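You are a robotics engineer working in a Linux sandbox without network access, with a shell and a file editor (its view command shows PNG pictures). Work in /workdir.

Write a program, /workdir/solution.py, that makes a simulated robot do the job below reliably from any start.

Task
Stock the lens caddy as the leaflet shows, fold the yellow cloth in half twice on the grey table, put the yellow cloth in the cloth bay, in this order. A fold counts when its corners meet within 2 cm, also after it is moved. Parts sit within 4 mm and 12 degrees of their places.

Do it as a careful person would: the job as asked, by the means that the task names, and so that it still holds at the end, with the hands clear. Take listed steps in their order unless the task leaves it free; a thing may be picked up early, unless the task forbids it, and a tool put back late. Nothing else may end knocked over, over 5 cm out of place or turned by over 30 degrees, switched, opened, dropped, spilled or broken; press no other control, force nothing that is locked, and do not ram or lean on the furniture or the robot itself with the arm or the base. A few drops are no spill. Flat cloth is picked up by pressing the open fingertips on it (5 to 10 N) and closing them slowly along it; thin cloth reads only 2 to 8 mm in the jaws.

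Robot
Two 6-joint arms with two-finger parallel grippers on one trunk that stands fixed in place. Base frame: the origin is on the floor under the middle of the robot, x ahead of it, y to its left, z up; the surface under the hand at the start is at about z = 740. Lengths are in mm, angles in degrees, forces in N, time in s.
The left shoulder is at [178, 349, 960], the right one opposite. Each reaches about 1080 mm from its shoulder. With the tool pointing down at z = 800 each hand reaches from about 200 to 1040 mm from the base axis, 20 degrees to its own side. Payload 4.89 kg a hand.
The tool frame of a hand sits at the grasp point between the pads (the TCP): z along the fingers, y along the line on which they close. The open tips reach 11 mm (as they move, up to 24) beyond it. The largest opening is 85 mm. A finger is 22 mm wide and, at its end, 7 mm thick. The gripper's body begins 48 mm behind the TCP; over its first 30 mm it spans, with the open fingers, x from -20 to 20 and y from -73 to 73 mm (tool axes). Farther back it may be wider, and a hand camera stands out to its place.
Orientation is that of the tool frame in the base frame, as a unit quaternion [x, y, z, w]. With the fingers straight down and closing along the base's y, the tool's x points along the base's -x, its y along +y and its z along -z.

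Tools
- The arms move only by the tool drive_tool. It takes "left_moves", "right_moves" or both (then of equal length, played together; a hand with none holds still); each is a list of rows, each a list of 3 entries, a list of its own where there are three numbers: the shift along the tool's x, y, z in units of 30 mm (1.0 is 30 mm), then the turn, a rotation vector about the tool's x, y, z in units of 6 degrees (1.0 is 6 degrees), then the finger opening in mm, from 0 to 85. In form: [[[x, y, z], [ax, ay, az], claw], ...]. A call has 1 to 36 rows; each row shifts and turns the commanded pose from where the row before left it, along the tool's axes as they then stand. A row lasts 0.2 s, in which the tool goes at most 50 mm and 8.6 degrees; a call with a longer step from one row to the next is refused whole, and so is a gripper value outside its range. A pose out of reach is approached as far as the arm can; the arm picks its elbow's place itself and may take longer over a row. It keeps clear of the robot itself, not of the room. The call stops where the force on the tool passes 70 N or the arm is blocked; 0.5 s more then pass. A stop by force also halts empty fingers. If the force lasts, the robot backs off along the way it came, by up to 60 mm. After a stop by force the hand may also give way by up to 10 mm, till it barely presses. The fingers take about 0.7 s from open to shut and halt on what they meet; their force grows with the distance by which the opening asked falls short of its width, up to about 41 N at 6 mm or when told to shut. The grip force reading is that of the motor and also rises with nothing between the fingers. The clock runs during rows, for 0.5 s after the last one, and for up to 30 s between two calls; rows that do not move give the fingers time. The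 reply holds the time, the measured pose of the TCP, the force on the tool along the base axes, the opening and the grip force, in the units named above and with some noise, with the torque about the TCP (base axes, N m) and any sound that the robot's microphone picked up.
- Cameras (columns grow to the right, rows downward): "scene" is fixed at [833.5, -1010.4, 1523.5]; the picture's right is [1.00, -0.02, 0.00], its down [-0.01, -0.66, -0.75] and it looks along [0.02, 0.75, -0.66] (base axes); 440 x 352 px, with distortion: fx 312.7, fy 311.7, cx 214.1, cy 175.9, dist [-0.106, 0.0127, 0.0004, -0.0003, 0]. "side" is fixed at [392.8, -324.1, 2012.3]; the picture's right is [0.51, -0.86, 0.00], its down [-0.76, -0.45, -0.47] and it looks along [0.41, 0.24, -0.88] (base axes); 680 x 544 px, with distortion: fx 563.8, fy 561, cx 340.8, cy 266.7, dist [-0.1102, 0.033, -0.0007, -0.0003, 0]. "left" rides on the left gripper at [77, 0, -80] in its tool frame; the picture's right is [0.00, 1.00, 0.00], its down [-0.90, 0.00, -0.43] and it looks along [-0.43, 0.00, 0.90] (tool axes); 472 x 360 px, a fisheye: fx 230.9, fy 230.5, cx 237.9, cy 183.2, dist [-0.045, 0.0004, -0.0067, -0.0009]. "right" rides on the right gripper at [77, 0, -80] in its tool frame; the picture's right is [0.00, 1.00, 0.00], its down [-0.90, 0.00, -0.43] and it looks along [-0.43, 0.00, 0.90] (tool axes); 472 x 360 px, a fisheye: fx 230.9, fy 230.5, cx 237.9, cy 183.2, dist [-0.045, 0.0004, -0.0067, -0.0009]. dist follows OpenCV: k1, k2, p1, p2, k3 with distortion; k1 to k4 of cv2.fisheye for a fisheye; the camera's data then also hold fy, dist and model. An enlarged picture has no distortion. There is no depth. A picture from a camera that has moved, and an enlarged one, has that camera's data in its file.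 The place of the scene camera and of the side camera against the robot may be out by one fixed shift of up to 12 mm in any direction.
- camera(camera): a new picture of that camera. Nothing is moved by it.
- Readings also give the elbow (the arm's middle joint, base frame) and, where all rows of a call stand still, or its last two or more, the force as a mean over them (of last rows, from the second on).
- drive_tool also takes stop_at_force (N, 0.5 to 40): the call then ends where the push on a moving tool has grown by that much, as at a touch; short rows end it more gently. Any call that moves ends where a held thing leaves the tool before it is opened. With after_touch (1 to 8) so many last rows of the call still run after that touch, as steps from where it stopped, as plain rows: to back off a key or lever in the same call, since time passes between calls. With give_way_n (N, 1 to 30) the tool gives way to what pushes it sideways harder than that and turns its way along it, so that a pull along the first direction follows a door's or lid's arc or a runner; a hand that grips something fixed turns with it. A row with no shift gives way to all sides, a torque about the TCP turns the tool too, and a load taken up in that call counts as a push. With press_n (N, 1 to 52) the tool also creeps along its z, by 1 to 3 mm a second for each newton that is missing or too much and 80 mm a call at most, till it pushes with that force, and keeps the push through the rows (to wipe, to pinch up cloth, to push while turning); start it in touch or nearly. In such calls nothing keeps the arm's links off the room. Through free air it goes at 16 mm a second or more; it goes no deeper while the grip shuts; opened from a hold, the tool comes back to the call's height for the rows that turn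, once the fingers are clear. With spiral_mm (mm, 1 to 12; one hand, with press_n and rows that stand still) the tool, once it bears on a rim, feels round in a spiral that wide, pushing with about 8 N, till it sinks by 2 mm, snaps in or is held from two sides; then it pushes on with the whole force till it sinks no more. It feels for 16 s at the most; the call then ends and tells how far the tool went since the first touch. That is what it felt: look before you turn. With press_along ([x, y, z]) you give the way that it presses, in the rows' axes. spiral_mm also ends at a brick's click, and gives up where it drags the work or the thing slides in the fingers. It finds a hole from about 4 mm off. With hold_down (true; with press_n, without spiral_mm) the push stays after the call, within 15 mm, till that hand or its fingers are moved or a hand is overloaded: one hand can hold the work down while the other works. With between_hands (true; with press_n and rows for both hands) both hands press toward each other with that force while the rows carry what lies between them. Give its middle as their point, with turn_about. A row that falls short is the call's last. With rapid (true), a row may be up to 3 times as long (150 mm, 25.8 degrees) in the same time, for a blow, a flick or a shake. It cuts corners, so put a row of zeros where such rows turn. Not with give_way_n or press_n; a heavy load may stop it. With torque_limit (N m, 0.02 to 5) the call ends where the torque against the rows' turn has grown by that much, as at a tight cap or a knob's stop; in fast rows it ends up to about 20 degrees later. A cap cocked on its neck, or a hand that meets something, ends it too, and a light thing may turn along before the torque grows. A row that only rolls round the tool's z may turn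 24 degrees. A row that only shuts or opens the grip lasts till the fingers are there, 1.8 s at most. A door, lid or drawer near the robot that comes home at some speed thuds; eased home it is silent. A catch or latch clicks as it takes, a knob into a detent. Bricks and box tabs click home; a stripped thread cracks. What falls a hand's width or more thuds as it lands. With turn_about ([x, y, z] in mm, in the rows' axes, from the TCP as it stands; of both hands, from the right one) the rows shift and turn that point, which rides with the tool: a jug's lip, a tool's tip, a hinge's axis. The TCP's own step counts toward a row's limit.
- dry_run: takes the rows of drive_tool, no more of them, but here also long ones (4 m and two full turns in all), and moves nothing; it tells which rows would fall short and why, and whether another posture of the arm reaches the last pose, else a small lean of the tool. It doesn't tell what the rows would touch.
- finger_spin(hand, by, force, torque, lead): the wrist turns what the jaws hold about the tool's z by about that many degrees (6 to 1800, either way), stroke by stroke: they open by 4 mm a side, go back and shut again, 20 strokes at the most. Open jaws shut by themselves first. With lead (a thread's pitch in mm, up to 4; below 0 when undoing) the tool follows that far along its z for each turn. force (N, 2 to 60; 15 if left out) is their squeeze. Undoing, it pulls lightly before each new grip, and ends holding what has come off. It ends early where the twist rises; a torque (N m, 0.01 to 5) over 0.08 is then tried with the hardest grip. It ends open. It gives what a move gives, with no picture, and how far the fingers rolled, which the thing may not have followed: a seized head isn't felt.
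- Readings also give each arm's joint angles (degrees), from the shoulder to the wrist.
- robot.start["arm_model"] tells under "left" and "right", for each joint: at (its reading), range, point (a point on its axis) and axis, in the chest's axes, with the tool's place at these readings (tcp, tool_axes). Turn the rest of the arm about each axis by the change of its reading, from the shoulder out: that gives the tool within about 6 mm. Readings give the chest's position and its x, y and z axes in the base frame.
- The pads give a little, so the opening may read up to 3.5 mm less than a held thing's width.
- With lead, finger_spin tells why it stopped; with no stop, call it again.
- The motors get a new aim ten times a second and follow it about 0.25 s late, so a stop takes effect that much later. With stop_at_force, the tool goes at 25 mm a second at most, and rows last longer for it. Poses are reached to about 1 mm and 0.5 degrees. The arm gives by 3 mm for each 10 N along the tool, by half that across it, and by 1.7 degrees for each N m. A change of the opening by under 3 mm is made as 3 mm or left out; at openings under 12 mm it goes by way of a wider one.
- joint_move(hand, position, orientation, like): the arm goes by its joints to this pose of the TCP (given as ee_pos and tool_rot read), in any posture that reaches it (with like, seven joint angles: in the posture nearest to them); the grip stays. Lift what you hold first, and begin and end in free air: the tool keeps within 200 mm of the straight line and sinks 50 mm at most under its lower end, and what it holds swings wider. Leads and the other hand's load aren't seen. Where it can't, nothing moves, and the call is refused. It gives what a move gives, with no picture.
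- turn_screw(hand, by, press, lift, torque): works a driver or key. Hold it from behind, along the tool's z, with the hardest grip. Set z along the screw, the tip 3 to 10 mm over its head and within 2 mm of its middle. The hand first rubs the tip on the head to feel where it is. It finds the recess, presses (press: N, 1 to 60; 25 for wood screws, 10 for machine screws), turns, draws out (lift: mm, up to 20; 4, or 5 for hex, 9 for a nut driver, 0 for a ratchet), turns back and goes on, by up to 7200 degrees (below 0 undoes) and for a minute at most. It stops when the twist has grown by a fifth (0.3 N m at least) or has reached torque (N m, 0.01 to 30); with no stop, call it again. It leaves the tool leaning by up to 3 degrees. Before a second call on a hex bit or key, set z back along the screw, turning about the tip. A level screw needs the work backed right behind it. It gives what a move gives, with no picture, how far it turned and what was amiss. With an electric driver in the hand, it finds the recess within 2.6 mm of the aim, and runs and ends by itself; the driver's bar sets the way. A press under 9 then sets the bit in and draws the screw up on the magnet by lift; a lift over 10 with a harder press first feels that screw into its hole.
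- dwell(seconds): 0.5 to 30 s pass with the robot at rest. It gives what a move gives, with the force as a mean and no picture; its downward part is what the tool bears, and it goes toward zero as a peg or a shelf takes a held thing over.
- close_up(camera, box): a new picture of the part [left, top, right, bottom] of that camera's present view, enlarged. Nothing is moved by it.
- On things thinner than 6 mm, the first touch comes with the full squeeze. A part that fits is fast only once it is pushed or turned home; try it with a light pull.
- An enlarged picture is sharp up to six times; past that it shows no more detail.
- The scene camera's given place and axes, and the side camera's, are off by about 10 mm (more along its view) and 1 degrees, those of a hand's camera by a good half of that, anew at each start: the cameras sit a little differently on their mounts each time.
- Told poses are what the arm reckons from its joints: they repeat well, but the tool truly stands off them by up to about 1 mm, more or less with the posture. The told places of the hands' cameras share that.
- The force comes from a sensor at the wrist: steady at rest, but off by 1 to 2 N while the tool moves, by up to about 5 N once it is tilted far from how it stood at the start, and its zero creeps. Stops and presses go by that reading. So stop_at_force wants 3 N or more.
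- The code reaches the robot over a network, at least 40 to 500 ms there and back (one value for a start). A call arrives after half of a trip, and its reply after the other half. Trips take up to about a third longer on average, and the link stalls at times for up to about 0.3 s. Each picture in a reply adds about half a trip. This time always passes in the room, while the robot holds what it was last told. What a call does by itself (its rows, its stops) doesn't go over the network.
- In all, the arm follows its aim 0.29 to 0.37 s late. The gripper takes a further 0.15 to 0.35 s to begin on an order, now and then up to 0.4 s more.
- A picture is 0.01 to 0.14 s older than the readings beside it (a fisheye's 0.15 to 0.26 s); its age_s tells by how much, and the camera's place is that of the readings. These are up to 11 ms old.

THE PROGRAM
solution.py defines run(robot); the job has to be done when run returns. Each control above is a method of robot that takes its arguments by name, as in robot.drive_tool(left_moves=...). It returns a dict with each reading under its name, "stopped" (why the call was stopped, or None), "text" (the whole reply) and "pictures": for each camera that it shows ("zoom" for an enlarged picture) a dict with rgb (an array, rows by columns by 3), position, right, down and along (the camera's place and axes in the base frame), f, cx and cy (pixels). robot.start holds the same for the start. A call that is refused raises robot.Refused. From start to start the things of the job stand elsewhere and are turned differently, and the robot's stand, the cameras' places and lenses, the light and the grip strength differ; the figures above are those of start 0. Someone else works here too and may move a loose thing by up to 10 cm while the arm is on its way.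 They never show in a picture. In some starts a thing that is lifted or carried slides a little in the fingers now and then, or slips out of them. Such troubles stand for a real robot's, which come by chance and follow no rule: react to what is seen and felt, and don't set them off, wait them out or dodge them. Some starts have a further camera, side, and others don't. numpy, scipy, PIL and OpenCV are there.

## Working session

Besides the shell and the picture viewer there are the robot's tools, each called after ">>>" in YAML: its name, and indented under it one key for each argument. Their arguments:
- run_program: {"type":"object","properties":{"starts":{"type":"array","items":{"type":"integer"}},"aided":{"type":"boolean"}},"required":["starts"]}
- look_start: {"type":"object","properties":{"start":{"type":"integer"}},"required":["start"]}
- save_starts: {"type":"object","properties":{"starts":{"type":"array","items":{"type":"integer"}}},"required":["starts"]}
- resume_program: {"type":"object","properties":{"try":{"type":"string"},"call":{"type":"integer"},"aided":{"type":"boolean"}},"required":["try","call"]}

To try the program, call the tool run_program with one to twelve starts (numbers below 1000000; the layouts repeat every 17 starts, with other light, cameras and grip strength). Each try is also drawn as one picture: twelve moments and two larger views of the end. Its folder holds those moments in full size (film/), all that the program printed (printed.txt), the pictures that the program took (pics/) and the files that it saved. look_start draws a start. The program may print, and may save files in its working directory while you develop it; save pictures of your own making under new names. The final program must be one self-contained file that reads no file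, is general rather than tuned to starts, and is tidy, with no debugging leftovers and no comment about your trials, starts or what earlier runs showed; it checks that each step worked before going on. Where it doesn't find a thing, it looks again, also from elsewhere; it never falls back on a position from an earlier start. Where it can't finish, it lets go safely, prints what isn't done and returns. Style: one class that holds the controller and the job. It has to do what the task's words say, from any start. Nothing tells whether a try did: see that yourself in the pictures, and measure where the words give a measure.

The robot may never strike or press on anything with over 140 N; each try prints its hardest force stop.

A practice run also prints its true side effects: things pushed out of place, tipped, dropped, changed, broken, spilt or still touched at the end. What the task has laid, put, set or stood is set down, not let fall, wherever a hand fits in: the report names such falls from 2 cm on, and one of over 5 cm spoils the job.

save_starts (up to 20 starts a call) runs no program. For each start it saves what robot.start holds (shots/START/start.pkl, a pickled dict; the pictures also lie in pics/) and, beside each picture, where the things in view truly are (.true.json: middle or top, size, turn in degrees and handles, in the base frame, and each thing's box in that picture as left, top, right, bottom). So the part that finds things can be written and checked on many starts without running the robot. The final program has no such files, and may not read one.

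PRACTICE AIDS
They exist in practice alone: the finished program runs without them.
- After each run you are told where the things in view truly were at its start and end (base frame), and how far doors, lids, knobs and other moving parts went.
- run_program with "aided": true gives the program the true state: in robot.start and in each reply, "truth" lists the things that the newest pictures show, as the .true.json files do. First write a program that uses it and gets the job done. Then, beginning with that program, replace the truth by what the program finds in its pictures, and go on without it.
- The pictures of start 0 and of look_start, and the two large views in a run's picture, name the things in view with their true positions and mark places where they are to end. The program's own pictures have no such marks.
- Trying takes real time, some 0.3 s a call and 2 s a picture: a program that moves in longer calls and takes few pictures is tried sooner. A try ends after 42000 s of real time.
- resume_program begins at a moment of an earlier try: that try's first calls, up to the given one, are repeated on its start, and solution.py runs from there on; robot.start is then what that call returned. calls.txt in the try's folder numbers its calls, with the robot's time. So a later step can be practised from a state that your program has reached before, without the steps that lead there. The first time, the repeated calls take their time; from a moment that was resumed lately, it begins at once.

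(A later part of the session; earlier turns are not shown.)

```bash
cd /workdir && cat src/40_shapes.py src/45_spot.py
```

```text
    # ---------------------------------------------------------- seeing the parts

    @staticmethod
    def height(name):
        return max(point[0] for point in PARTS[name]["profile"])

    @staticmethod
    def tilt(body):
        return np.degrees(np.arccos(np.clip(body[1].apply(UP)[2], -1, 1)))

    def part_shape(self, name):
        """The function that gives a part's visible edges and colour patches in a picture."""
        profile = PARTS[name]["profile"]
        heights = np.array([0.0] + [point[0] for point in profile] + [profile[-1][0]])
        radii = np.array([0.0] + [point[1] for point in profile] + [0.0])
        colours = [profile[0][2]] + [point[2] for point in profile]
        slopes = self.unit(np.stack([np.diff(radii), np.diff(heights)], -1))
        angle = np.linspace(0, 2 * np.pi, 36, endpoint=False)
        ring = np.stack([np.cos(angle), np.sin(angle), 0 * angle], -1)
        section = np.stack([np.where(radii > 0, radii, -2), heights + 1], -1)
        solid = cv2.fillPoly(np.zeros((1000, 300), np.uint8), [(10 * section).astype(np.int32)], 1)
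        solid = cv2.erode(solid, np.ones((7, 7), np.uint8))

        def shape(picture, body):
            eye = body[1].inv().apply(picture["eye"] - body[0])

            def visible(points):
                rays = points[:, None] + np.arange(2, 80, 2.0)[:, None] * self.unit(eye - points)[:, None]
                cuts = np.stack([np.hypot(rays[..., 0], rays[..., 1]), rays[..., 2] + 1], -1)
                columns, rows = np.moveaxis(np.clip(10 * cuts, 0, [299, 999]).astype(int), -1, 0)
                return ~solid[rows, columns].any(1) & (points[:, 2] > foam)

            square = np.array([np.sum((dz * ring - dr * UP) * self.unit(eye - radii[k] * ring - heights[k] * UP), -1)
                               for k, (dr, dz) in enumerate(slopes)])
            facing = square > 0
            sunk = self.caddy is not None and max(self.ground(body[0]), body[0][2]) < TABLE_Z + 2 * CADDY_FLOOR
            foam = FOAM_TOP - CADDY_FLOOR + 1 if sunk and self.ground(body[0]) > TABLE_Z and self.tilt(body) < 15 else -1
            points, tangents, patches = [], [], {}
            for k, (dr, dz) in enumerate(slopes):
                if k:
                    marked = colours[k] != colours[k - 1]
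                    rim = (facing[k] != facing[k - 1]) | (facing[k] & marked)
                    rim &= np.arange(len(ring)) % (1 if radii[k] > 10 else 2) == 0
                    points.append(radii[k] * ring[rim] + heights[k] * UP)
                    tangents.append(np.cross(UP, ring[rim]))
                length = np.hypot(radii[k + 1] - radii[k], heights[k + 1] - heights[k])
                steps = (np.arange(int(length / 3)) + 0.5)[:, None] * length / max(int(length / 3), 1)
                graze = (radii[k] + dr / max(dz, 1e-6) * (eye[2] - heights[k])) / np.hypot(*eye[:2])
                for sign in (-1, 1) if abs(graze) < 1 else ():
                    out = self.turn(sign * np.degrees(np.arccos(graze))).apply(self.unit(eye * [1, 1, 0]))
                    points.append((radii[k] + steps * dr) * out + (heights[k] + steps * dz) * UP)
                    tangents.append(np.tile(dr * out + dz * UP, (len(steps), 1)))
                front = ring[square[k] > max(0.25, 0.7 * square[k].max())][1::3]
                for step in steps[1:-1:2, 0] if radii[k] > 7 else ():
                    patch = (radii[k] + step * dr) * front + (heights[k] + step * dz) * UP
                    patches.setdefault(colours[k], []).extend(patch[visible(patch)])
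            points, tangents = np.concatenate(points), np.concatenate(tangents)
            shown = visible(points)
            patches = {colour: np.array(patch) for colour, patch in patches.items() if len(patch) > 3}
            return points[shown], tangents[shown], patches

        return shape

    def surface(self, name, body):
        """Points all over a part."""
        heights, radii = np.array([point[:2] for point in PARTS[name]["profile"]], float).T
        angle = np.linspace(0, 2 * np.pi, 16, endpoint=False)
        ring = np.stack([np.cos(angle), np.sin(angle), 0 * angle], -1)
        heights = np.maximum.accumulate(heights) + 1e-3 * np.arange(len(heights))
        points = [np.interp(z, heights, radii) * ring + z * UP for z in np.linspace(0, self.height(name), 13)]
        return body[0] + body[1].apply(np.concatenate(points))

    def without(self, picture, names):
        """The picture with these parts marked as hiding what lies behind them."""
        clear = picture["open"].copy()
        for name in names:
            pixels = np.clip(self.project(picture, self.surface(name, self.parts[name])), -3000, 3000)
            hull = cv2.convexHull(pixels.astype(np.int32))
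            cv2.fillConvexPoly(clear, hull, 0.0)
            cv2.polylines(clear, [hull], True, 0.0, 3)
        return dict(picture, open=clear)

    def shows(self, picture, points):
        """Whether the points are in view, not far off and not behind the fingers."""
        points = np.atleast_2d(points)
        near = np.linalg.norm(points - picture["eye"], axis=-1) < 620
        return np.mean(near & (self.sample(picture["open"], self.project(picture, points)) > 0.99)) > 0.8

    def hints(self, name, pictures, level, count):
        """The places on a level over the table at which the pictures agree on a part's telling colour."""
        grid = self.plane(self.table[0], self.table[1], 4.0, TABLE_Z + level)
        hint = self.share(pictures, [self.coloured(picture, PARTS[name]["mark"][0]) for picture in pictures], grid)[0]
        hint = ndimage.gaussian_filter(hint, 1.5) - 0.7 * ndimage.gaussian_filter(hint, 9.0)
        peaks = (hint == ndimage.maximum_filter(hint, 7)) & (hint > 0.1) & self.vacant(grid)
        on_cloth = np.linalg.norm(grid[peaks][:, None, :2] - self.heap[:, :2], axis=-1).min(1, initial=99) < 9
        return grid[peaks][np.argsort(0.3 * on_cloth - hint[peaks])[:count]]

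    def vacant(self, places):
        """Which places lie left of the leaflet and aren't taken by a part that is known."""
        vacant = places[..., 1] > self.table[1][1] - PARTS_REACH
        for name, body in self.parts.items():
            middle = body[0] + body[1].apply(self.height(name) / 2 * UP)
            vacant &= np.linalg.norm(places[..., :2] - middle[:2], axis=-1) > PARTS[name]["hole"][2] + 8
        return vacant

    def candidates(self, name, pictures, ways, levels):
        """Guesses at a part that rests in one of these ways, with scores; the best first.

        A part with a telling colour is sought where that shows on these levels, any other all over the table.
        """
        if PARTS[name]["mark"][0]:
            places, span = np.vstack([self.hints(name, pictures, level, 6 // len(levels)) for level in levels]), 16
        else:
            low = np.r_[self.table[0][0], self.table[1][1] - PARTS_REACH]
            places, span = self.plane(low + 30, self.table[1] + 29, 60.0, TABLE_Z).reshape(-1, 3), 32
        guesses = [self.resting(name, place, *way) for place in places for way in ways]
        found = self.rate(name, pictures, guesses, span, 4.0 if len(ways) > 1 else 3.2)
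        return [(score, body) for score, body in found if self.vacant(self.mark(name, body))]

    @staticmethod
    def mark(name, body):
        return body[0] + body[1].apply(PARTS[name]["mark"][1] * UP)

    def rate(self, name, pictures, bodies, span, pitch):
        """Shifts each guess at a part to where the pictures together fit it best; the best first, with scores."""
        shifts = self.plane((-span, -span), (span + 0.1, span + 0.1), pitch, 0).reshape(-1, 3)
        shape, found = self.part_shape(name), []
        for body in bodies:
            views = [picture for picture in pictures if self.shows(picture, body[0] + body[1].apply(30 * UP))]
            views = sorted(views, key=lambda picture: np.linalg.norm(picture["eye"] - body[0]))[:4]
            if views:
                scores = sum(self.sweep(picture, shape, body, shifts, pitch) for picture in views) / (len(views) + 0.4)
                found.append((scores.max(), (body[0] + shifts[scores.argmax()], body[1])))
        return sorted(found, key=lambda entry: -entry[0])

    def resting(self, name, mark, heading, tilt):
        """A part tilted towards a heading, with its mark over this place and its lowest point on the ground."""
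        rotation = Rotation.from_euler("ZY", [heading, tilt], degrees=True)
        foot = mark - rotation.apply(PARTS[name]["mark"][1] * UP)
        points = self.surface(name, (foot, rotation))
        lowest = points[points[:, 2].argmin()]
        return foot + (self.ground(mark if tilt % 90 == 0 else lowest) - lowest[2]) * UP, rotation

    def spot_part(self, name, pictures):
        """A part that stands upright, or None."""
        found = self.rate(name, pictures, [(self.hole(name), Rotation.identity())], 0, 3.0)
        found = sorted(found + self.candidates(name, pictures, [(0, 0)], [PARTS[name]["mark"][1]]), key=lambda entry: -entry[0])
        self.note("spot", name, [(round(float(s), 2), b[0].round().tolist()) for s, b in found[:3]])
        for score, body in found[:4]:
            body = body if score > 0.45 else score > 0.2 and self.inspect(name, body, 12)
            if body:
                return body
        return None

    def spot_fallen(self, name, pictures):
        """A part that lies, leans or stands on its head, or None."""
        radius, tried = PARTS[name]["hole"][2], []
        ways = [(heading, 90) for heading in range(0, 360 if PARTS[name]["mark"][0] else 180, 20)] + [(0, 0), (0, 180)]
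        for score, body in self.candidates(name, pictures, ways, [radius + 3, FOAM_TOP + radius]):
            mark = self.mark(name, body)
            if len(tried) < 4 and score > 0.08 and all(np.linalg.norm(mark - other) > 50 for other in tried):
                tried.append(mark)
                self.note("fallen?", name, score, body[0], body[1].apply(UP))
                found = self.inspect_fallen(name, mark)
                if found:
                    return found
        return None

    def inspect_fallen(self, name, mark):
        """Looks from three sides at a part that may lie in any way near a place."""
        pictures = []
        for turn, lean in ((0, 0), (70, 22), (-70, 22)):
            if self.go_see(mark, 280, turn, lean):
                pictures.append(self.without(self.look(WORKER, mark + 105 * AROUND), set(self.parts) - {name}))
        ways = [(heading, 90) for heading in range(0, 360, 10)] + [(0, 0), (0, 180)]
        ways += [(heading, tilt) for tilt in (15, 32, 50, 65, 78, 102, 115, 130) for heading in range(0, 360, 20)]
        guesses = [self.resting(name, mark, *way) for way in ways]
        guesses += [(foot + lift * UP, rotation) for foot, rotation in guesses[:36] for lift in (-18, 10, 20)]
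        shape, fits = self.part_shape(name), []
        for _, body in self.rate(name, pictures, guesses, 16, 4.0)[:10]:
            for reach in (5.0, 3.0, 1.5, 1.0):
                matches = [self.match(picture, shape, body, reach) for picture in pictures]
                body, quality = self.solve(matches, body, [5, 5, 5, 8, 8, 0], body[1])
            fits += [(score * quality, body) for score, _ in self.rate(name, pictures, [body], 0, 1.5)]
        score, body = max(fits, key=lambda fit: fit[0], default=(0, None))
        for picture in pictures[:3] if body else ():
            self.note("fallen", name, score, body[0], body[1].apply(UP), picture=picture, shape=shape, body=body)
        return body if score > 0.22 else None

    def ground(self, place):
        """The height of what a thing at this place would stand on."""
        local = self.caddy[1].inv().apply(np.r_[place[:2], TABLE_Z] - self.caddy[0])
        if (np.abs(local[:2]) > CADDY_HALF).any():
            return TABLE_Z
        sunk = any(np.hypot(*(local[:2] - part["hole"][:2])) < part["hole"][2] / 2 for part in PARTS.values())
        return TABLE_Z + (CADDY_FLOOR if sunk or local[1] > BAY_MIDDLE[1] - BAY_HALF[1] else FOAM_TOP)

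    def fit_part(self, name, picture, body, span):
        """An upright part as a picture shows it within span of a place, or None."""
        shape = self.part_shape(name)
        nearer = [other for other, (place, _) in self.parts.items() if other != name
                  and np.linalg.norm(place - picture["eye"]) < np.linalg.norm(body[0] - picture["eye"])]
        picture = self.without(picture, nearer)
        for reach in (span, 2):
            found, score = self.search(picture, shape, body, reach, 2.0)
            found, quality = self.align(picture, shape, found, [2, 2, 0, 0, 0, 0])
            self.note("fit", name, reach, score, quality, found[0], picture=picture, shape=shape, body=found)
            if score > 0.22 and quality > 0.68:
                return found
        return None

    def go_see(self, point, distance, turn, lean):
        """Brings the working hand's camera to bear on a point; tells whether it could."""
        for more in range(0, 150, 25):
            pose = self.viewpoint(WORKER, point, distance + more, self.bearing(WORKER, point) + turn, lean)
            if pose is not None:
                return not self.travel(WORKER, pose, rest=2)
        return False

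    def inspect(self, name, body, span):
        """Looks closely, from one side after another, for an upright part near a place."""
        for turn in (0, 60, -60):
            if self.go_see(body[0] + 30 * UP, 250, turn, 25):
                found = self.fit_part(name, self.look(WORKER, self.around(name, body, span)), body, span)
                if found:
                    return found
        return None

    def around(self, name, body, span):
        """Points that bound a part wherever it is within span."""
        return (self.surface(name, body)[::4, None] + (span + 6) * AROUND).reshape(-1, 3)

    def find_caddy(self, pictures):
        """Finds the caddy anew, and with it the parts that it holds."""
        body = self.spot_caddy(pictures)
        if body is None:
            return False
        self.caddy = body
        return self.check_caddy() if self.mount[WORKER].any() else self.calibrate(WORKER)

    def check_caddy(self):
        """Looks, from one side after another, for the caddy near its place; tells whether it is there."""
        return any(self.go_see(self.in_caddy(FOAM_MIDDLE), 330, turn, 0) and self.follow_caddy(self.look(WORKER), 16)
                   for turn in (0, 70, -70))

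    def follow_caddy(self, picture, span):
        """Brings the caddy's place up to date from a picture; tells whether the picture showed it."""
        if self.held:
            self.carried()
        body, quality = self.fit_caddy(self.without(picture, self.parts), span)
        self.note("caddy", quality, body[0], body[1].as_euler("ZYX", degrees=True)[0], picture=self.without(picture, self.parts), shape=self.caddy_shape, body=body)
        if quality < 0.55:
            return False
        self.caddy = body
        self.parts.update({name: (self.hole(name), Rotation.identity()) for name in self.stocked})
        return True

    def find_things(self):
        """Finds the caddy, the cloth and every loose part anew."""
        self.parts = {}
        for _ in range(3):
            pictures = self.overview(WORKER)
            if self.find_caddy(pictures):
                break
        else:
            raise self.Unfinished("the caddy was not found")
        pictures = [self.mounted(picture, self.mount[WORKER]) for picture in pictures]
        table = self.spot_table(pictures)
        if table is not None and np.abs(table - self.table)[:, 0].max() < 30:
            self.table[:, 0] = table[:, 0]
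        self.note("table", self.table)
        self.heap = self.spot_cloth(pictures)
        for spot in (self.spot_part, self.spot_fallen):
            for name in sorted(PARTS, key=lambda name: PARTS[name]["mark"][0] is None):
                body = name not in self.parts and spot(name, pictures)
                if body:
                    self.parts[name] = body
```

```bash
cd /workdir && cat src/50_stock.py src/55_arms.py
```

```text
    # ------------------------------------------------------- stocking the caddy

    def obstacles(self, name):
        """Points on the caddy and on every part but this one."""
        top = self.plane(-CADDY_HALF, CADDY_HALF + 1, 7.0, CADDY_TOP).reshape(-1, 3)
        wall = (CADDY_HALF - np.abs(top[:, :2])).min(1) < 5
        foam = top[top[:, 1] < BAY_MIDDLE[1] - BAY_HALF[1]] - (CADDY_TOP - FOAM_TOP) * UP
        parts = [self.surface(other, body) for other, body in self.parts.items() if other != name]
        return np.vstack([self.in_caddy(top[wall]), self.in_caddy(foam), self.heap, *parts])

    def grasp(self, name, foot, yaw, pitch):
        """The pose that has an upright part at this place between the pads."""
        height, width = PARTS[name]["hold"]
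        pose = np.array([0, 0, 0, yaw, pitch, 0], float)
        lean = np.radians(abs(pitch))
        pinch = foot + (height + 10 * np.cos(lean) + 11 * np.sin(lean)) * UP
        pose[:3] = pinch - self.attitude(pose).apply((self.tip_length(width) - 10) * UP)
        return pose

    def room(self, pose, opening, points):
        """The room round the working hand on its way down to a pose, up to 12 mm; below zero it can't go there."""
        way = [self.raised(pose, by) for by in (0, 15, 35, 60, 125)]
        if self.corners(pose, opening)[:, 2].min() < TABLE_Z + 1:
            return -1.0
        if not all(self.fits(WORKER, passed, 0, opening) for passed in way):
            return -1.0
        return min(12.0, *(self.gap(passed, opening, points) for passed in way[:4]))

    def roomiest(self, name, pose_at, opening):
        """Of the poses that a function gives for each yaw, the one with the most room, and that room."""
        place = pose_at(0)[:3]
        points = self.obstacles(name)
        points = points[np.linalg.norm(points[:, :2] - place[:2], axis=1) < 260]
        poses = {turn: pose_at(self.bearing(WORKER, place) + turn) for turn in range(-140, 141, 10)}
        rooms = {turn: self.room(pose, opening, points) - abs(turn - self.slant) / 100 for turn, pose in poses.items()}
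        turn = max(rooms, key=rooms.get)
        return rooms[turn], poses[turn]

    def plan(self, name):
        """The pose and opening with which to pick a part so that it can also be set into its hole."""
        width, plans = PARTS[name]["hold"][1], []
        for pitch in (0, 10, -10, 20, -20, 30, 40):
            put = self.roomiest(name, lambda yaw: self.grasp(name, self.hole(name), yaw, pitch), width + RELEASE)[0]
            for spare in (18, 9):
                room, pose = self.roomiest(name, lambda yaw: self.grasp(name, self.parts[name][0], yaw, pitch), width + spare)
                if room > -0.9:
                    plans.append((min(room, put + 2, spare / 2) - abs(pitch) / 10, pose, width + spare))
            if plans and max(plan[0] for plan in plans) > 5:
                break
        self.note("plan", name, *max(plans, key=lambda plan: plan[0], default=[None]))
        return max(plans, key=lambda plan: plan[0])[1:] if plans else None

    def unmoved(self, picture):
        """Whether the loose parts in this picture still are where they were seen."""
        for name, body in self.parts.items():
            clear = self.without(picture, set(self.parts) - {name})
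            if name not in self.stocked and self.shows(clear, self.surface(name, body)):
                if self.search(picture, self.part_shape(name), body, 8, 2.0)[1] < 0.2:
                    self.note("moved", name, picture=picture, shape=self.part_shape(name), body=body)
                    return False
        return True

    def pick(self, name):
        """Takes an upright part up; tells whether it is in the hand."""
        found = self.inspect(name, self.parts[name], 14)
        if found is None or not self.unmoved(self.look(WORKER)):
            return False
        self.parts[name] = found
        plan = self.plan(name)
        if plan is None:
            return False
        pose, self.opening[WORKER] = plan
        height = PARTS[name]["hold"][0]
        if self.travel(WORKER, self.raised(pose, CARRY - height), pose[2] + CARRY, rest=2):
            return False
        for rise in (self.height(name) + 8 - height, 0):
            found = self.fit_part(name, self.look(WORKER, self.around(name, self.parts[name], 8)), self.parts[name], 8)
            if found is not None:
                self.parts[name] = found
                pose = self.grasp(name, found[0], *pose[3:5])
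            if found is None or self.lower(self.raised(pose, rise)) > 2:
                self.go(WORKER, self.raised(pose, CARRY))
                return False
        return self.take(name)

    def lower(self, pose, step=5.0):
        """Brings the working hand over a pose and down to it till it touches; returns the height left."""
        over = np.r_[pose[:2], self.pose(WORKER)[2], pose[3:]]
        self.go(WORKER, over, pose, step=step, rest=2, stop_at_force=6)
        return self.pose(WORKER)[2] - pose[2]

    def take(self, name):
        """Shuts the fingers on a part and lifts it; tells whether it came along."""
        self.jaws({WORKER: PARTS[name]["hold"][1] - SQUEEZE}, 5)
        self.note("grip", name, self.width(WORKER), self.now[WORKER + "_grip_force"], self.now[WORKER + "_force"])
        here, (foot, rotation) = self.pose(WORKER), self.parts[name]
        back = self.attitude(here).inv()
        axis = self.unit(back.apply(rotation.apply(UP)) * [1, 0, 1])
        swing = Rotation.from_euler("y", np.arctan2(axis[0], axis[2]))
        self.held, self.in_hand = name, (back.apply(foot - here[:3]) * [1, 0, 1], swing)
        if self.holds():
            self.go(WORKER, self.raised(here, 10), step=5.0)
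        if self.holds():
            self.go(WORKER, self.raised(here, TABLE_Z + CARRY - min(foot[2], here[2])), step=25.0, rest=2)
        return self.holds()

    def holds(self):
        """Whether the jaws still stand on the part. If they don't, the hand is opened and drawn up."""
        if self.held and "left the tool" in (self.now["stopped"] or ""):
            self.jaws({WORKER: self.opening[WORKER]}, 4)
        if self.held and not self.opening[WORKER] + 1.0 < self.width(WORKER) < PARTS[self.held]["hold"][1] + 7:
            self.note("LOST", self.held, self.width(WORKER), self.pose(WORKER))
            self.let_go()
        return self.held is not None

    def let_go(self):
        """Opens the fingers a little and draws them straight up."""
        self.jaws({WORKER: max(PARTS[self.held]["hold"][1], self.width(WORKER)) + RELEASE}, 4)
        self.held = None
        here = self.pose(WORKER)
        self.go(WORKER, self.raised(here, max(0.0, TABLE_Z + 165 - here[2])), step=25.0, rest=2)

    def carried(self):
        """The held part as it stands in the room now."""
        pose = self.pose(WORKER)
        rotation = self.attitude(pose)
        self.parts[self.held] = pose[:3] + rotation.apply(self.in_hand[0]), rotation * self.in_hand[1]
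        return self.parts[self.held]

    def fit_held(self, picture):
        """Sees how far the part has slid in the fingers."""
        name = self.held
        pose, outline = self.pose(WORKER), self.part_shape(name)
        rotation = self.attitude(pose)
        foot, upright = self.carried()
        squash = max(0.0, 1 - (self.width(WORKER) + 1.2) / PARTS[name]["hold"][1])
        across = upright.inv().apply(rotation.apply([0, 1, 0]))

        def shape(picture, body):
            points, tangents, _ = outline(picture, body)
            points = points - squash * np.outer(points @ across, across)
            telling = np.abs(tangents @ across) > 0.6
            telling |= np.arange(len(points)) % 4 == 0
            return points[telling], tangents[telling], {}

        slides = self.plane((-8, -8), (8.1, 18), 1.0, 0)[..., [0, 2, 1]]
        scores = self.sweep(picture, shape, (foot, upright), rotation.apply(slides.reshape(-1, 3)), 1.0).reshape(slides.shape[:2])
        peaks, fits = scores == ndimage.maximum_filter(scores, 4), []
        for slide in rotation.apply(slides[peaks][np.argsort(-scores[peaks])[:4]]):
            body, quality = self.align(picture, shape, (foot + slide, upright), [0.5, 0, 0.5, 0, 0, 0], (1.0,), rotation)
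            score = self.sweep(picture, shape, body, np.zeros((1, 3)), 0.5)[0] + quality / 3
            fits.append((score - np.abs(upright.inv().apply(slide)) @ [0.035, 0.035, 0.003], body[0]))
        score, place = max(fits, key=lambda fit: fit[0])
        self.note("held", name, score, 0.0, rotation.inv().apply(place - foot), 0, self.width(WORKER), picture=picture, shape=shape, body=(place, upright))
        self.dev_held(name, picture, (place, upright), foot, upright)
        if score > 0.45:
            self.in_hand = rotation.inv().apply(place - pose[:3]), self.in_hand[1]
            self.carried()

    def placing(self, foot, yaw, tilt=0.0):
        """The pose at this yaw that has the held part's foot at a place, upright or at a tilt."""
        axis = self.in_hand[1].apply(UP)
        upright = np.degrees(np.arctan2(-axis[0], -axis[2]))
        pose = np.array([0, 0, 0, yaw, upright - np.sign(upright) * tilt, 0])
        pose[:3] = foot - self.attitude(pose).apply(self.in_hand[0])
        return pose

    def insert(self):
        """Sets the held part into its hole; tells whether it went home."""
        name = self.held
        for _ in range(2):
            room, pose = self.roomiest(name, lambda yaw: self.placing(self.hole(name), yaw), PARTS[name]["hold"][1] + RELEASE)
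            pose = self.raised(pose, CARRY)
            if room < -0.9 or self.travel(WORKER, pose, pose[2], step=30.0, rest=2) or not self.holds():
                return False
            picture = self.look(WORKER)
            self.fit_held(picture)
            if self.follow_caddy(picture, 12):
                break
            self.find_things()
        else:
            return False
        for rise in (FOAM_TOP + 8, FOAM_TOP + 2):
            if self.lower(self.placing(self.hole(name) + rise * UP, pose[3])) > 2:
                self.go(WORKER, self.raised(self.pose(WORKER), 6), rest=2)
            if not self.holds():
                return False
            view = [self.around(name, self.carried(), 8), self.around(name, (self.hole(name), self.caddy[1]), 30)]
            picture = self.look(WORKER, np.vstack(view))
            self.fit_held(picture)
            if not self.follow_caddy(picture, 4) and not self.follow_caddy(self.look(WORKER), 8):
                return False
        home = self.placing(self.hole(name), pose[3])
        self.settle(WORKER, self.raised(home, FOAM_TOP))
        left = self.lower(self.raised(home, -4), 2.0) - 4
        self.note("insert", name, self.pose(WORKER) - home, self.now[WORKER + "_force"])
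        if left > SUNK and self.holds():
            down = self.attitude(home).inv().apply(-UP).tolist()
            self.drive({WORKER: self.still(WORKER, 4)}, press_n=9, spiral_mm=4, press_along=down)
            self.note("spiral", self.pose(WORKER) - home)
        return self.holds() and self.pose(WORKER)[2] < home[2] + SUNK

    def alone(self, name, picture):
        """The picture with the other parts that could stand before this one marked as hiding it."""
        return self.without(picture, [other for other in self.parts if other != name and self.height(other) > self.height(name) - 25])

    def in_hole(self, name, picture):
        """Whether a picture shows a part standing at its hole."""
        score = self.search(self.alone(name, picture), self.part_shape(name), (self.hole(name), Rotation.identity()), 6, 2.0)[1]
        self.note("in hole", name, score)
        return score > 0.3

    def seated(self, name, picture):
        """Whether a picture shows a part sitting upright at the bottom of its hole."""
        shape, home = self.part_shape(name), (self.hole(name), Rotation.identity())
        self.parts[name] = home
        clear = self.alone(name, picture)
        body, quality = self.align(clear, shape, home, [1, 1, 2, 1, 1, 0])
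        score = self.sweep(clear, shape, body, np.zeros((1, 3)), 1.5)[0]
        top = self.height(name) * UP
        miss = body[0] + body[1].apply(top) - home[0] - top
        self.note("seated", name, score, quality, miss, self.tilt(body), picture=picture, shape=shape, body=body)
        return quality > 0.72 and score > 0.25 and np.hypot(*miss[:2]) < 5.5 and miss[2] < 8 and self.tilt(body) < 8

    def check_seat(self, name):
        """Looks, from one side after another, whether a part sits in its hole, and keeps the count."""
        home = self.hole(name), self.caddy[1]
        self.stocked.discard(name)
        for turn in (0, 90, -90):
            if self.go_see(home[0] + 40 * UP, 240, turn, 15) and self.seated(name, self.look(WORKER, self.around(name, home, 15))):
                self.stocked.add(name)
                return True
        return False

    def set_down(self):
        """Stands the held part on a free place of the table.

        If it can't be turned so far, it is laid there with its top towards the robot, from where it can.
        """
        name, here = self.held, self.pose(WORKER)
        self.go(WORKER, self.raised(here, max(0.0, TRAVEL_Z - here[2])), step=25.0, rest=2)
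        if not self.holds():
            return
        self.fit_held(self.look(WORKER))
        tilt, radius = (0, 0) if abs(self.placing(here[:3], 0)[4]) < 72 else (90, PARTS[name]["hole"][2] - 1)
        if tilt:
            self.slant = 140.0 * (self.in_hand[1].apply(UP)[0] < 0)
        places = self.plane(self.table[1] - [np.ptp(self.table[:, 0]) - 70, 680], self.table[1] - 70, 20.0, TABLE_Z).reshape(-1, 3)
        free = np.linalg.norm(places[:, None, :2] - self.obstacles(name)[::3, :2], axis=-1).min(1)
        free *= [self.ground(place) == TABLE_Z for place in places]
        order = np.argsort(np.linalg.norm(places - here[:3], axis=1) / 20 - np.minimum(free, 85))
        options = [self.roomiest(name, lambda yaw: self.placing(place + radius * UP, yaw, tilt), PARTS[name]["hold"][1] + RELEASE)
                   for place in places[order[:24:3]]]
        pose = max(options, key=lambda option: min(option[0], 8))[1]
        self.travel(WORKER, self.raised(pose, CARRY), step=25.0, rest=2)
        if self.holds():
            self.fit_held(self.look(WORKER))
            pose = self.placing(self.carried()[0] * [1, 1, 0] + (TABLE_Z + radius) * UP, pose[3], tilt)
            self.lower(self.raised(pose, 12))
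            self.lower(self.raised(pose, -12), 2.0)
        if self.holds():
            self.note("set down", name, self.carried()[0], self.tilt(self.carried()), self.pose(WORKER))
            self.let_go()

    def take_fallen(self, name):
        """Takes a fallen part up, if that can be in a way that lets the hand turn it upright; tells whether it is held."""
        body, (height, width) = self.parts[name], PARTS[name]["hold"]
        axis, points, plans = body[1].apply(UP), self.obstacles(name), []
        floor = self.surface(name, body)[:, 2].min() + 2.5
        for yaw in self.wrap(self.heading(axis) + np.arange(0, 360, 30), self.bearing(WORKER, body[0])):
            ahead, aside, up = self.turn(-yaw).apply(axis)
            swing = np.degrees(np.arctan2(ahead, up))
            swing -= 90 * np.sign(swing) * (abs(swing) > 125)
            for pitch, along, spare in product(range(-60, 61, 10), (8, 0, 16), (22, 12)):
                if abs(aside) < 0.1:
                    awkward = max(abs(pitch), abs(pitch + swing)) if -66 < pitch + swing < 52 else 150 + abs(pitch)
                    pose = np.array([0, 0, 0, yaw, pitch, 0], float)
                    pose[:3] = body[0] + (height + along) * axis - self.attitude(pose).apply((self.tip_length(width) - 10) * UP)
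                    lift = max(0.0, floor - self.corners(pose, width)[:32, 2].min())
                    room = self.room(self.raised(pose, lift), width + spare, points)
                    ease = min(room, spare / 2) - awkward / 10 - abs(along - 8) / 8
                    plans += [(ease, self.raised(pose, lift), width + spare)] if room >= 0 else []
        self.note("fallen plan", name, *max(plans, key=lambda plan: plan[0], default=[None]))
        if not plans:
            return False
        _, pose, self.opening[WORKER] = max(plans, key=lambda plan: plan[0])
        if self.travel(WORKER, self.raised(pose, CARRY)) or self.lower(pose) > 4:
            self.go(WORKER, self.raised(pose, CARRY))
            return False
        return self.take(name)

    def stock(self, name):
        """Puts one part into its hole; tells whether it sits there."""
        for attempt in range(10):
            self.slant = self.chance.uniform(-60, 60) * (attempt > 1)
            if attempt or name not in self.parts:
                self.opening[WORKER] = 85.0
                self.note("again", name, picture=self.look(WORKER))
                self.find_things()
            if name not in self.parts:
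                if attempt > 1:
                    return False
            elif np.linalg.norm(self.parts[name][0] - self.hole(name)) < 6 and self.check_seat(name):
                return True
            elif self.tilt(self.parts[name]) > 8:
                self.take_fallen(name)
            elif self.pick(name) and self.insert():
                self.let_go()
                if self.check_seat(name):
                    return True
            if self.holds():
                self.set_down()
        return False

    # -------------------------------------------------------- both arms at once

    def limbs(self, hand, pose):
        """Balls, as x, y, z and radius, that fill a hand and its arm at a pose."""
        rotation = self.attitude(pose)
        along = rotation.apply(UP)
        wrist = pose[:3] - WRIST_BACK * along
        aside = self.turn(self.bearing(hand, wrist)).apply([0.0, 1.0, 0.0])
        link = wrist - WRIST_AHEAD * self.unit(np.cross(along, aside))
        forearm = link + SIDE[hand] * WRIST_ASIDE * aside
        back = self.shoulder[hand] - forearm
        rise = self.unit(np.cross(aside, back)) * np.sqrt(max(0.0, ARM_SPAN ** 2 - back @ back))
        elbow, inboard = forearm + 0.47 * back + 0.5 * rise, -SIDE[hand] * WRIST_ASIDE * aside
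        balls = [np.c_[pose[:3] + rotation.apply(HAND_BALLS[:, :3]), HAND_BALLS[:, 3]]]
        for start, end, radius in ((wrist + 60 * along, wrist - 15 * along, 58), (link, forearm, 58),
                                   (forearm, elbow, 52), (elbow, elbow + inboard, 66),
                                   (elbow + inboard, self.shoulder[hand] + inboard, 60)):
            balls.append(np.c_[np.linspace(start, end, 7), np.full(7, radius)])
        return np.vstack(balls)

    @staticmethod
    def apart(some, others):
        """The least distance between two sets of balls."""
        distances = np.linalg.norm(some[:, None, :3] - others[:, :3], axis=-1)
        return (distances - some[:, None, 3] - others[:, 3]).min(initial=1000.0)

    def tips_at(self, place, yaw, pitch=0.0, roll=0.0):
        """The pose that has the shut fingers' tips at a place."""
        pose = np.array([0, 0, 0, yaw, pitch, roll], float)
        pose[:3] = place - self.attitude(pose).apply(self.tip_length(0) * UP)
        return pose

    def tips(self, hand):
        pose = self.pose(hand)
        return pose[:3] + self.attitude(pose).apply(self.tip_length(0) * UP)

    def allowed(self, hand, options, rises):
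        """Of the options, each a cost and a pose, those that clear the room at these rises; the cheapest first."""
        for cost, pose in sorted(options, key=lambda option: option[0]):
            if all(self.fits(hand, self.raised(pose, rise), 5, PINCH) for rise in rises):
                balls = self.limbs(hand, pose)
                over = balls[2:][balls[2:, 0] + balls[2:, 3] > self.table[0][0]]
                if self.apart(balls, self.clutter) > 2 and (over[:, 2] - over[:, 3] > TABLE_Z).all():
                    yield cost, pose, balls

    def easiest(self, options, rises=(0,), gap=ARM_GAP):
        """The least cost at which each hand takes one of its options clear of the other, and the poses."""
        streams = [self.allowed(hand, options[hand], rises) for hand in options]
        found = [[] for _ in options]
        for count in (1, 8, 60):
            found = [some + list(islice(stream, count)) for some, stream in zip(found, streams)]
            for choice in sorted(product(*found), key=lambda choice: sum(option[0] for option in choice)):
                if len(choice) < 2 or self.apart(choice[0][2], choice[1][2]) > gap:
                    return sum(option[0] for option in choice), {hand: one[1] for hand, one in zip(options, choice)}
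        return np.inf, None
```

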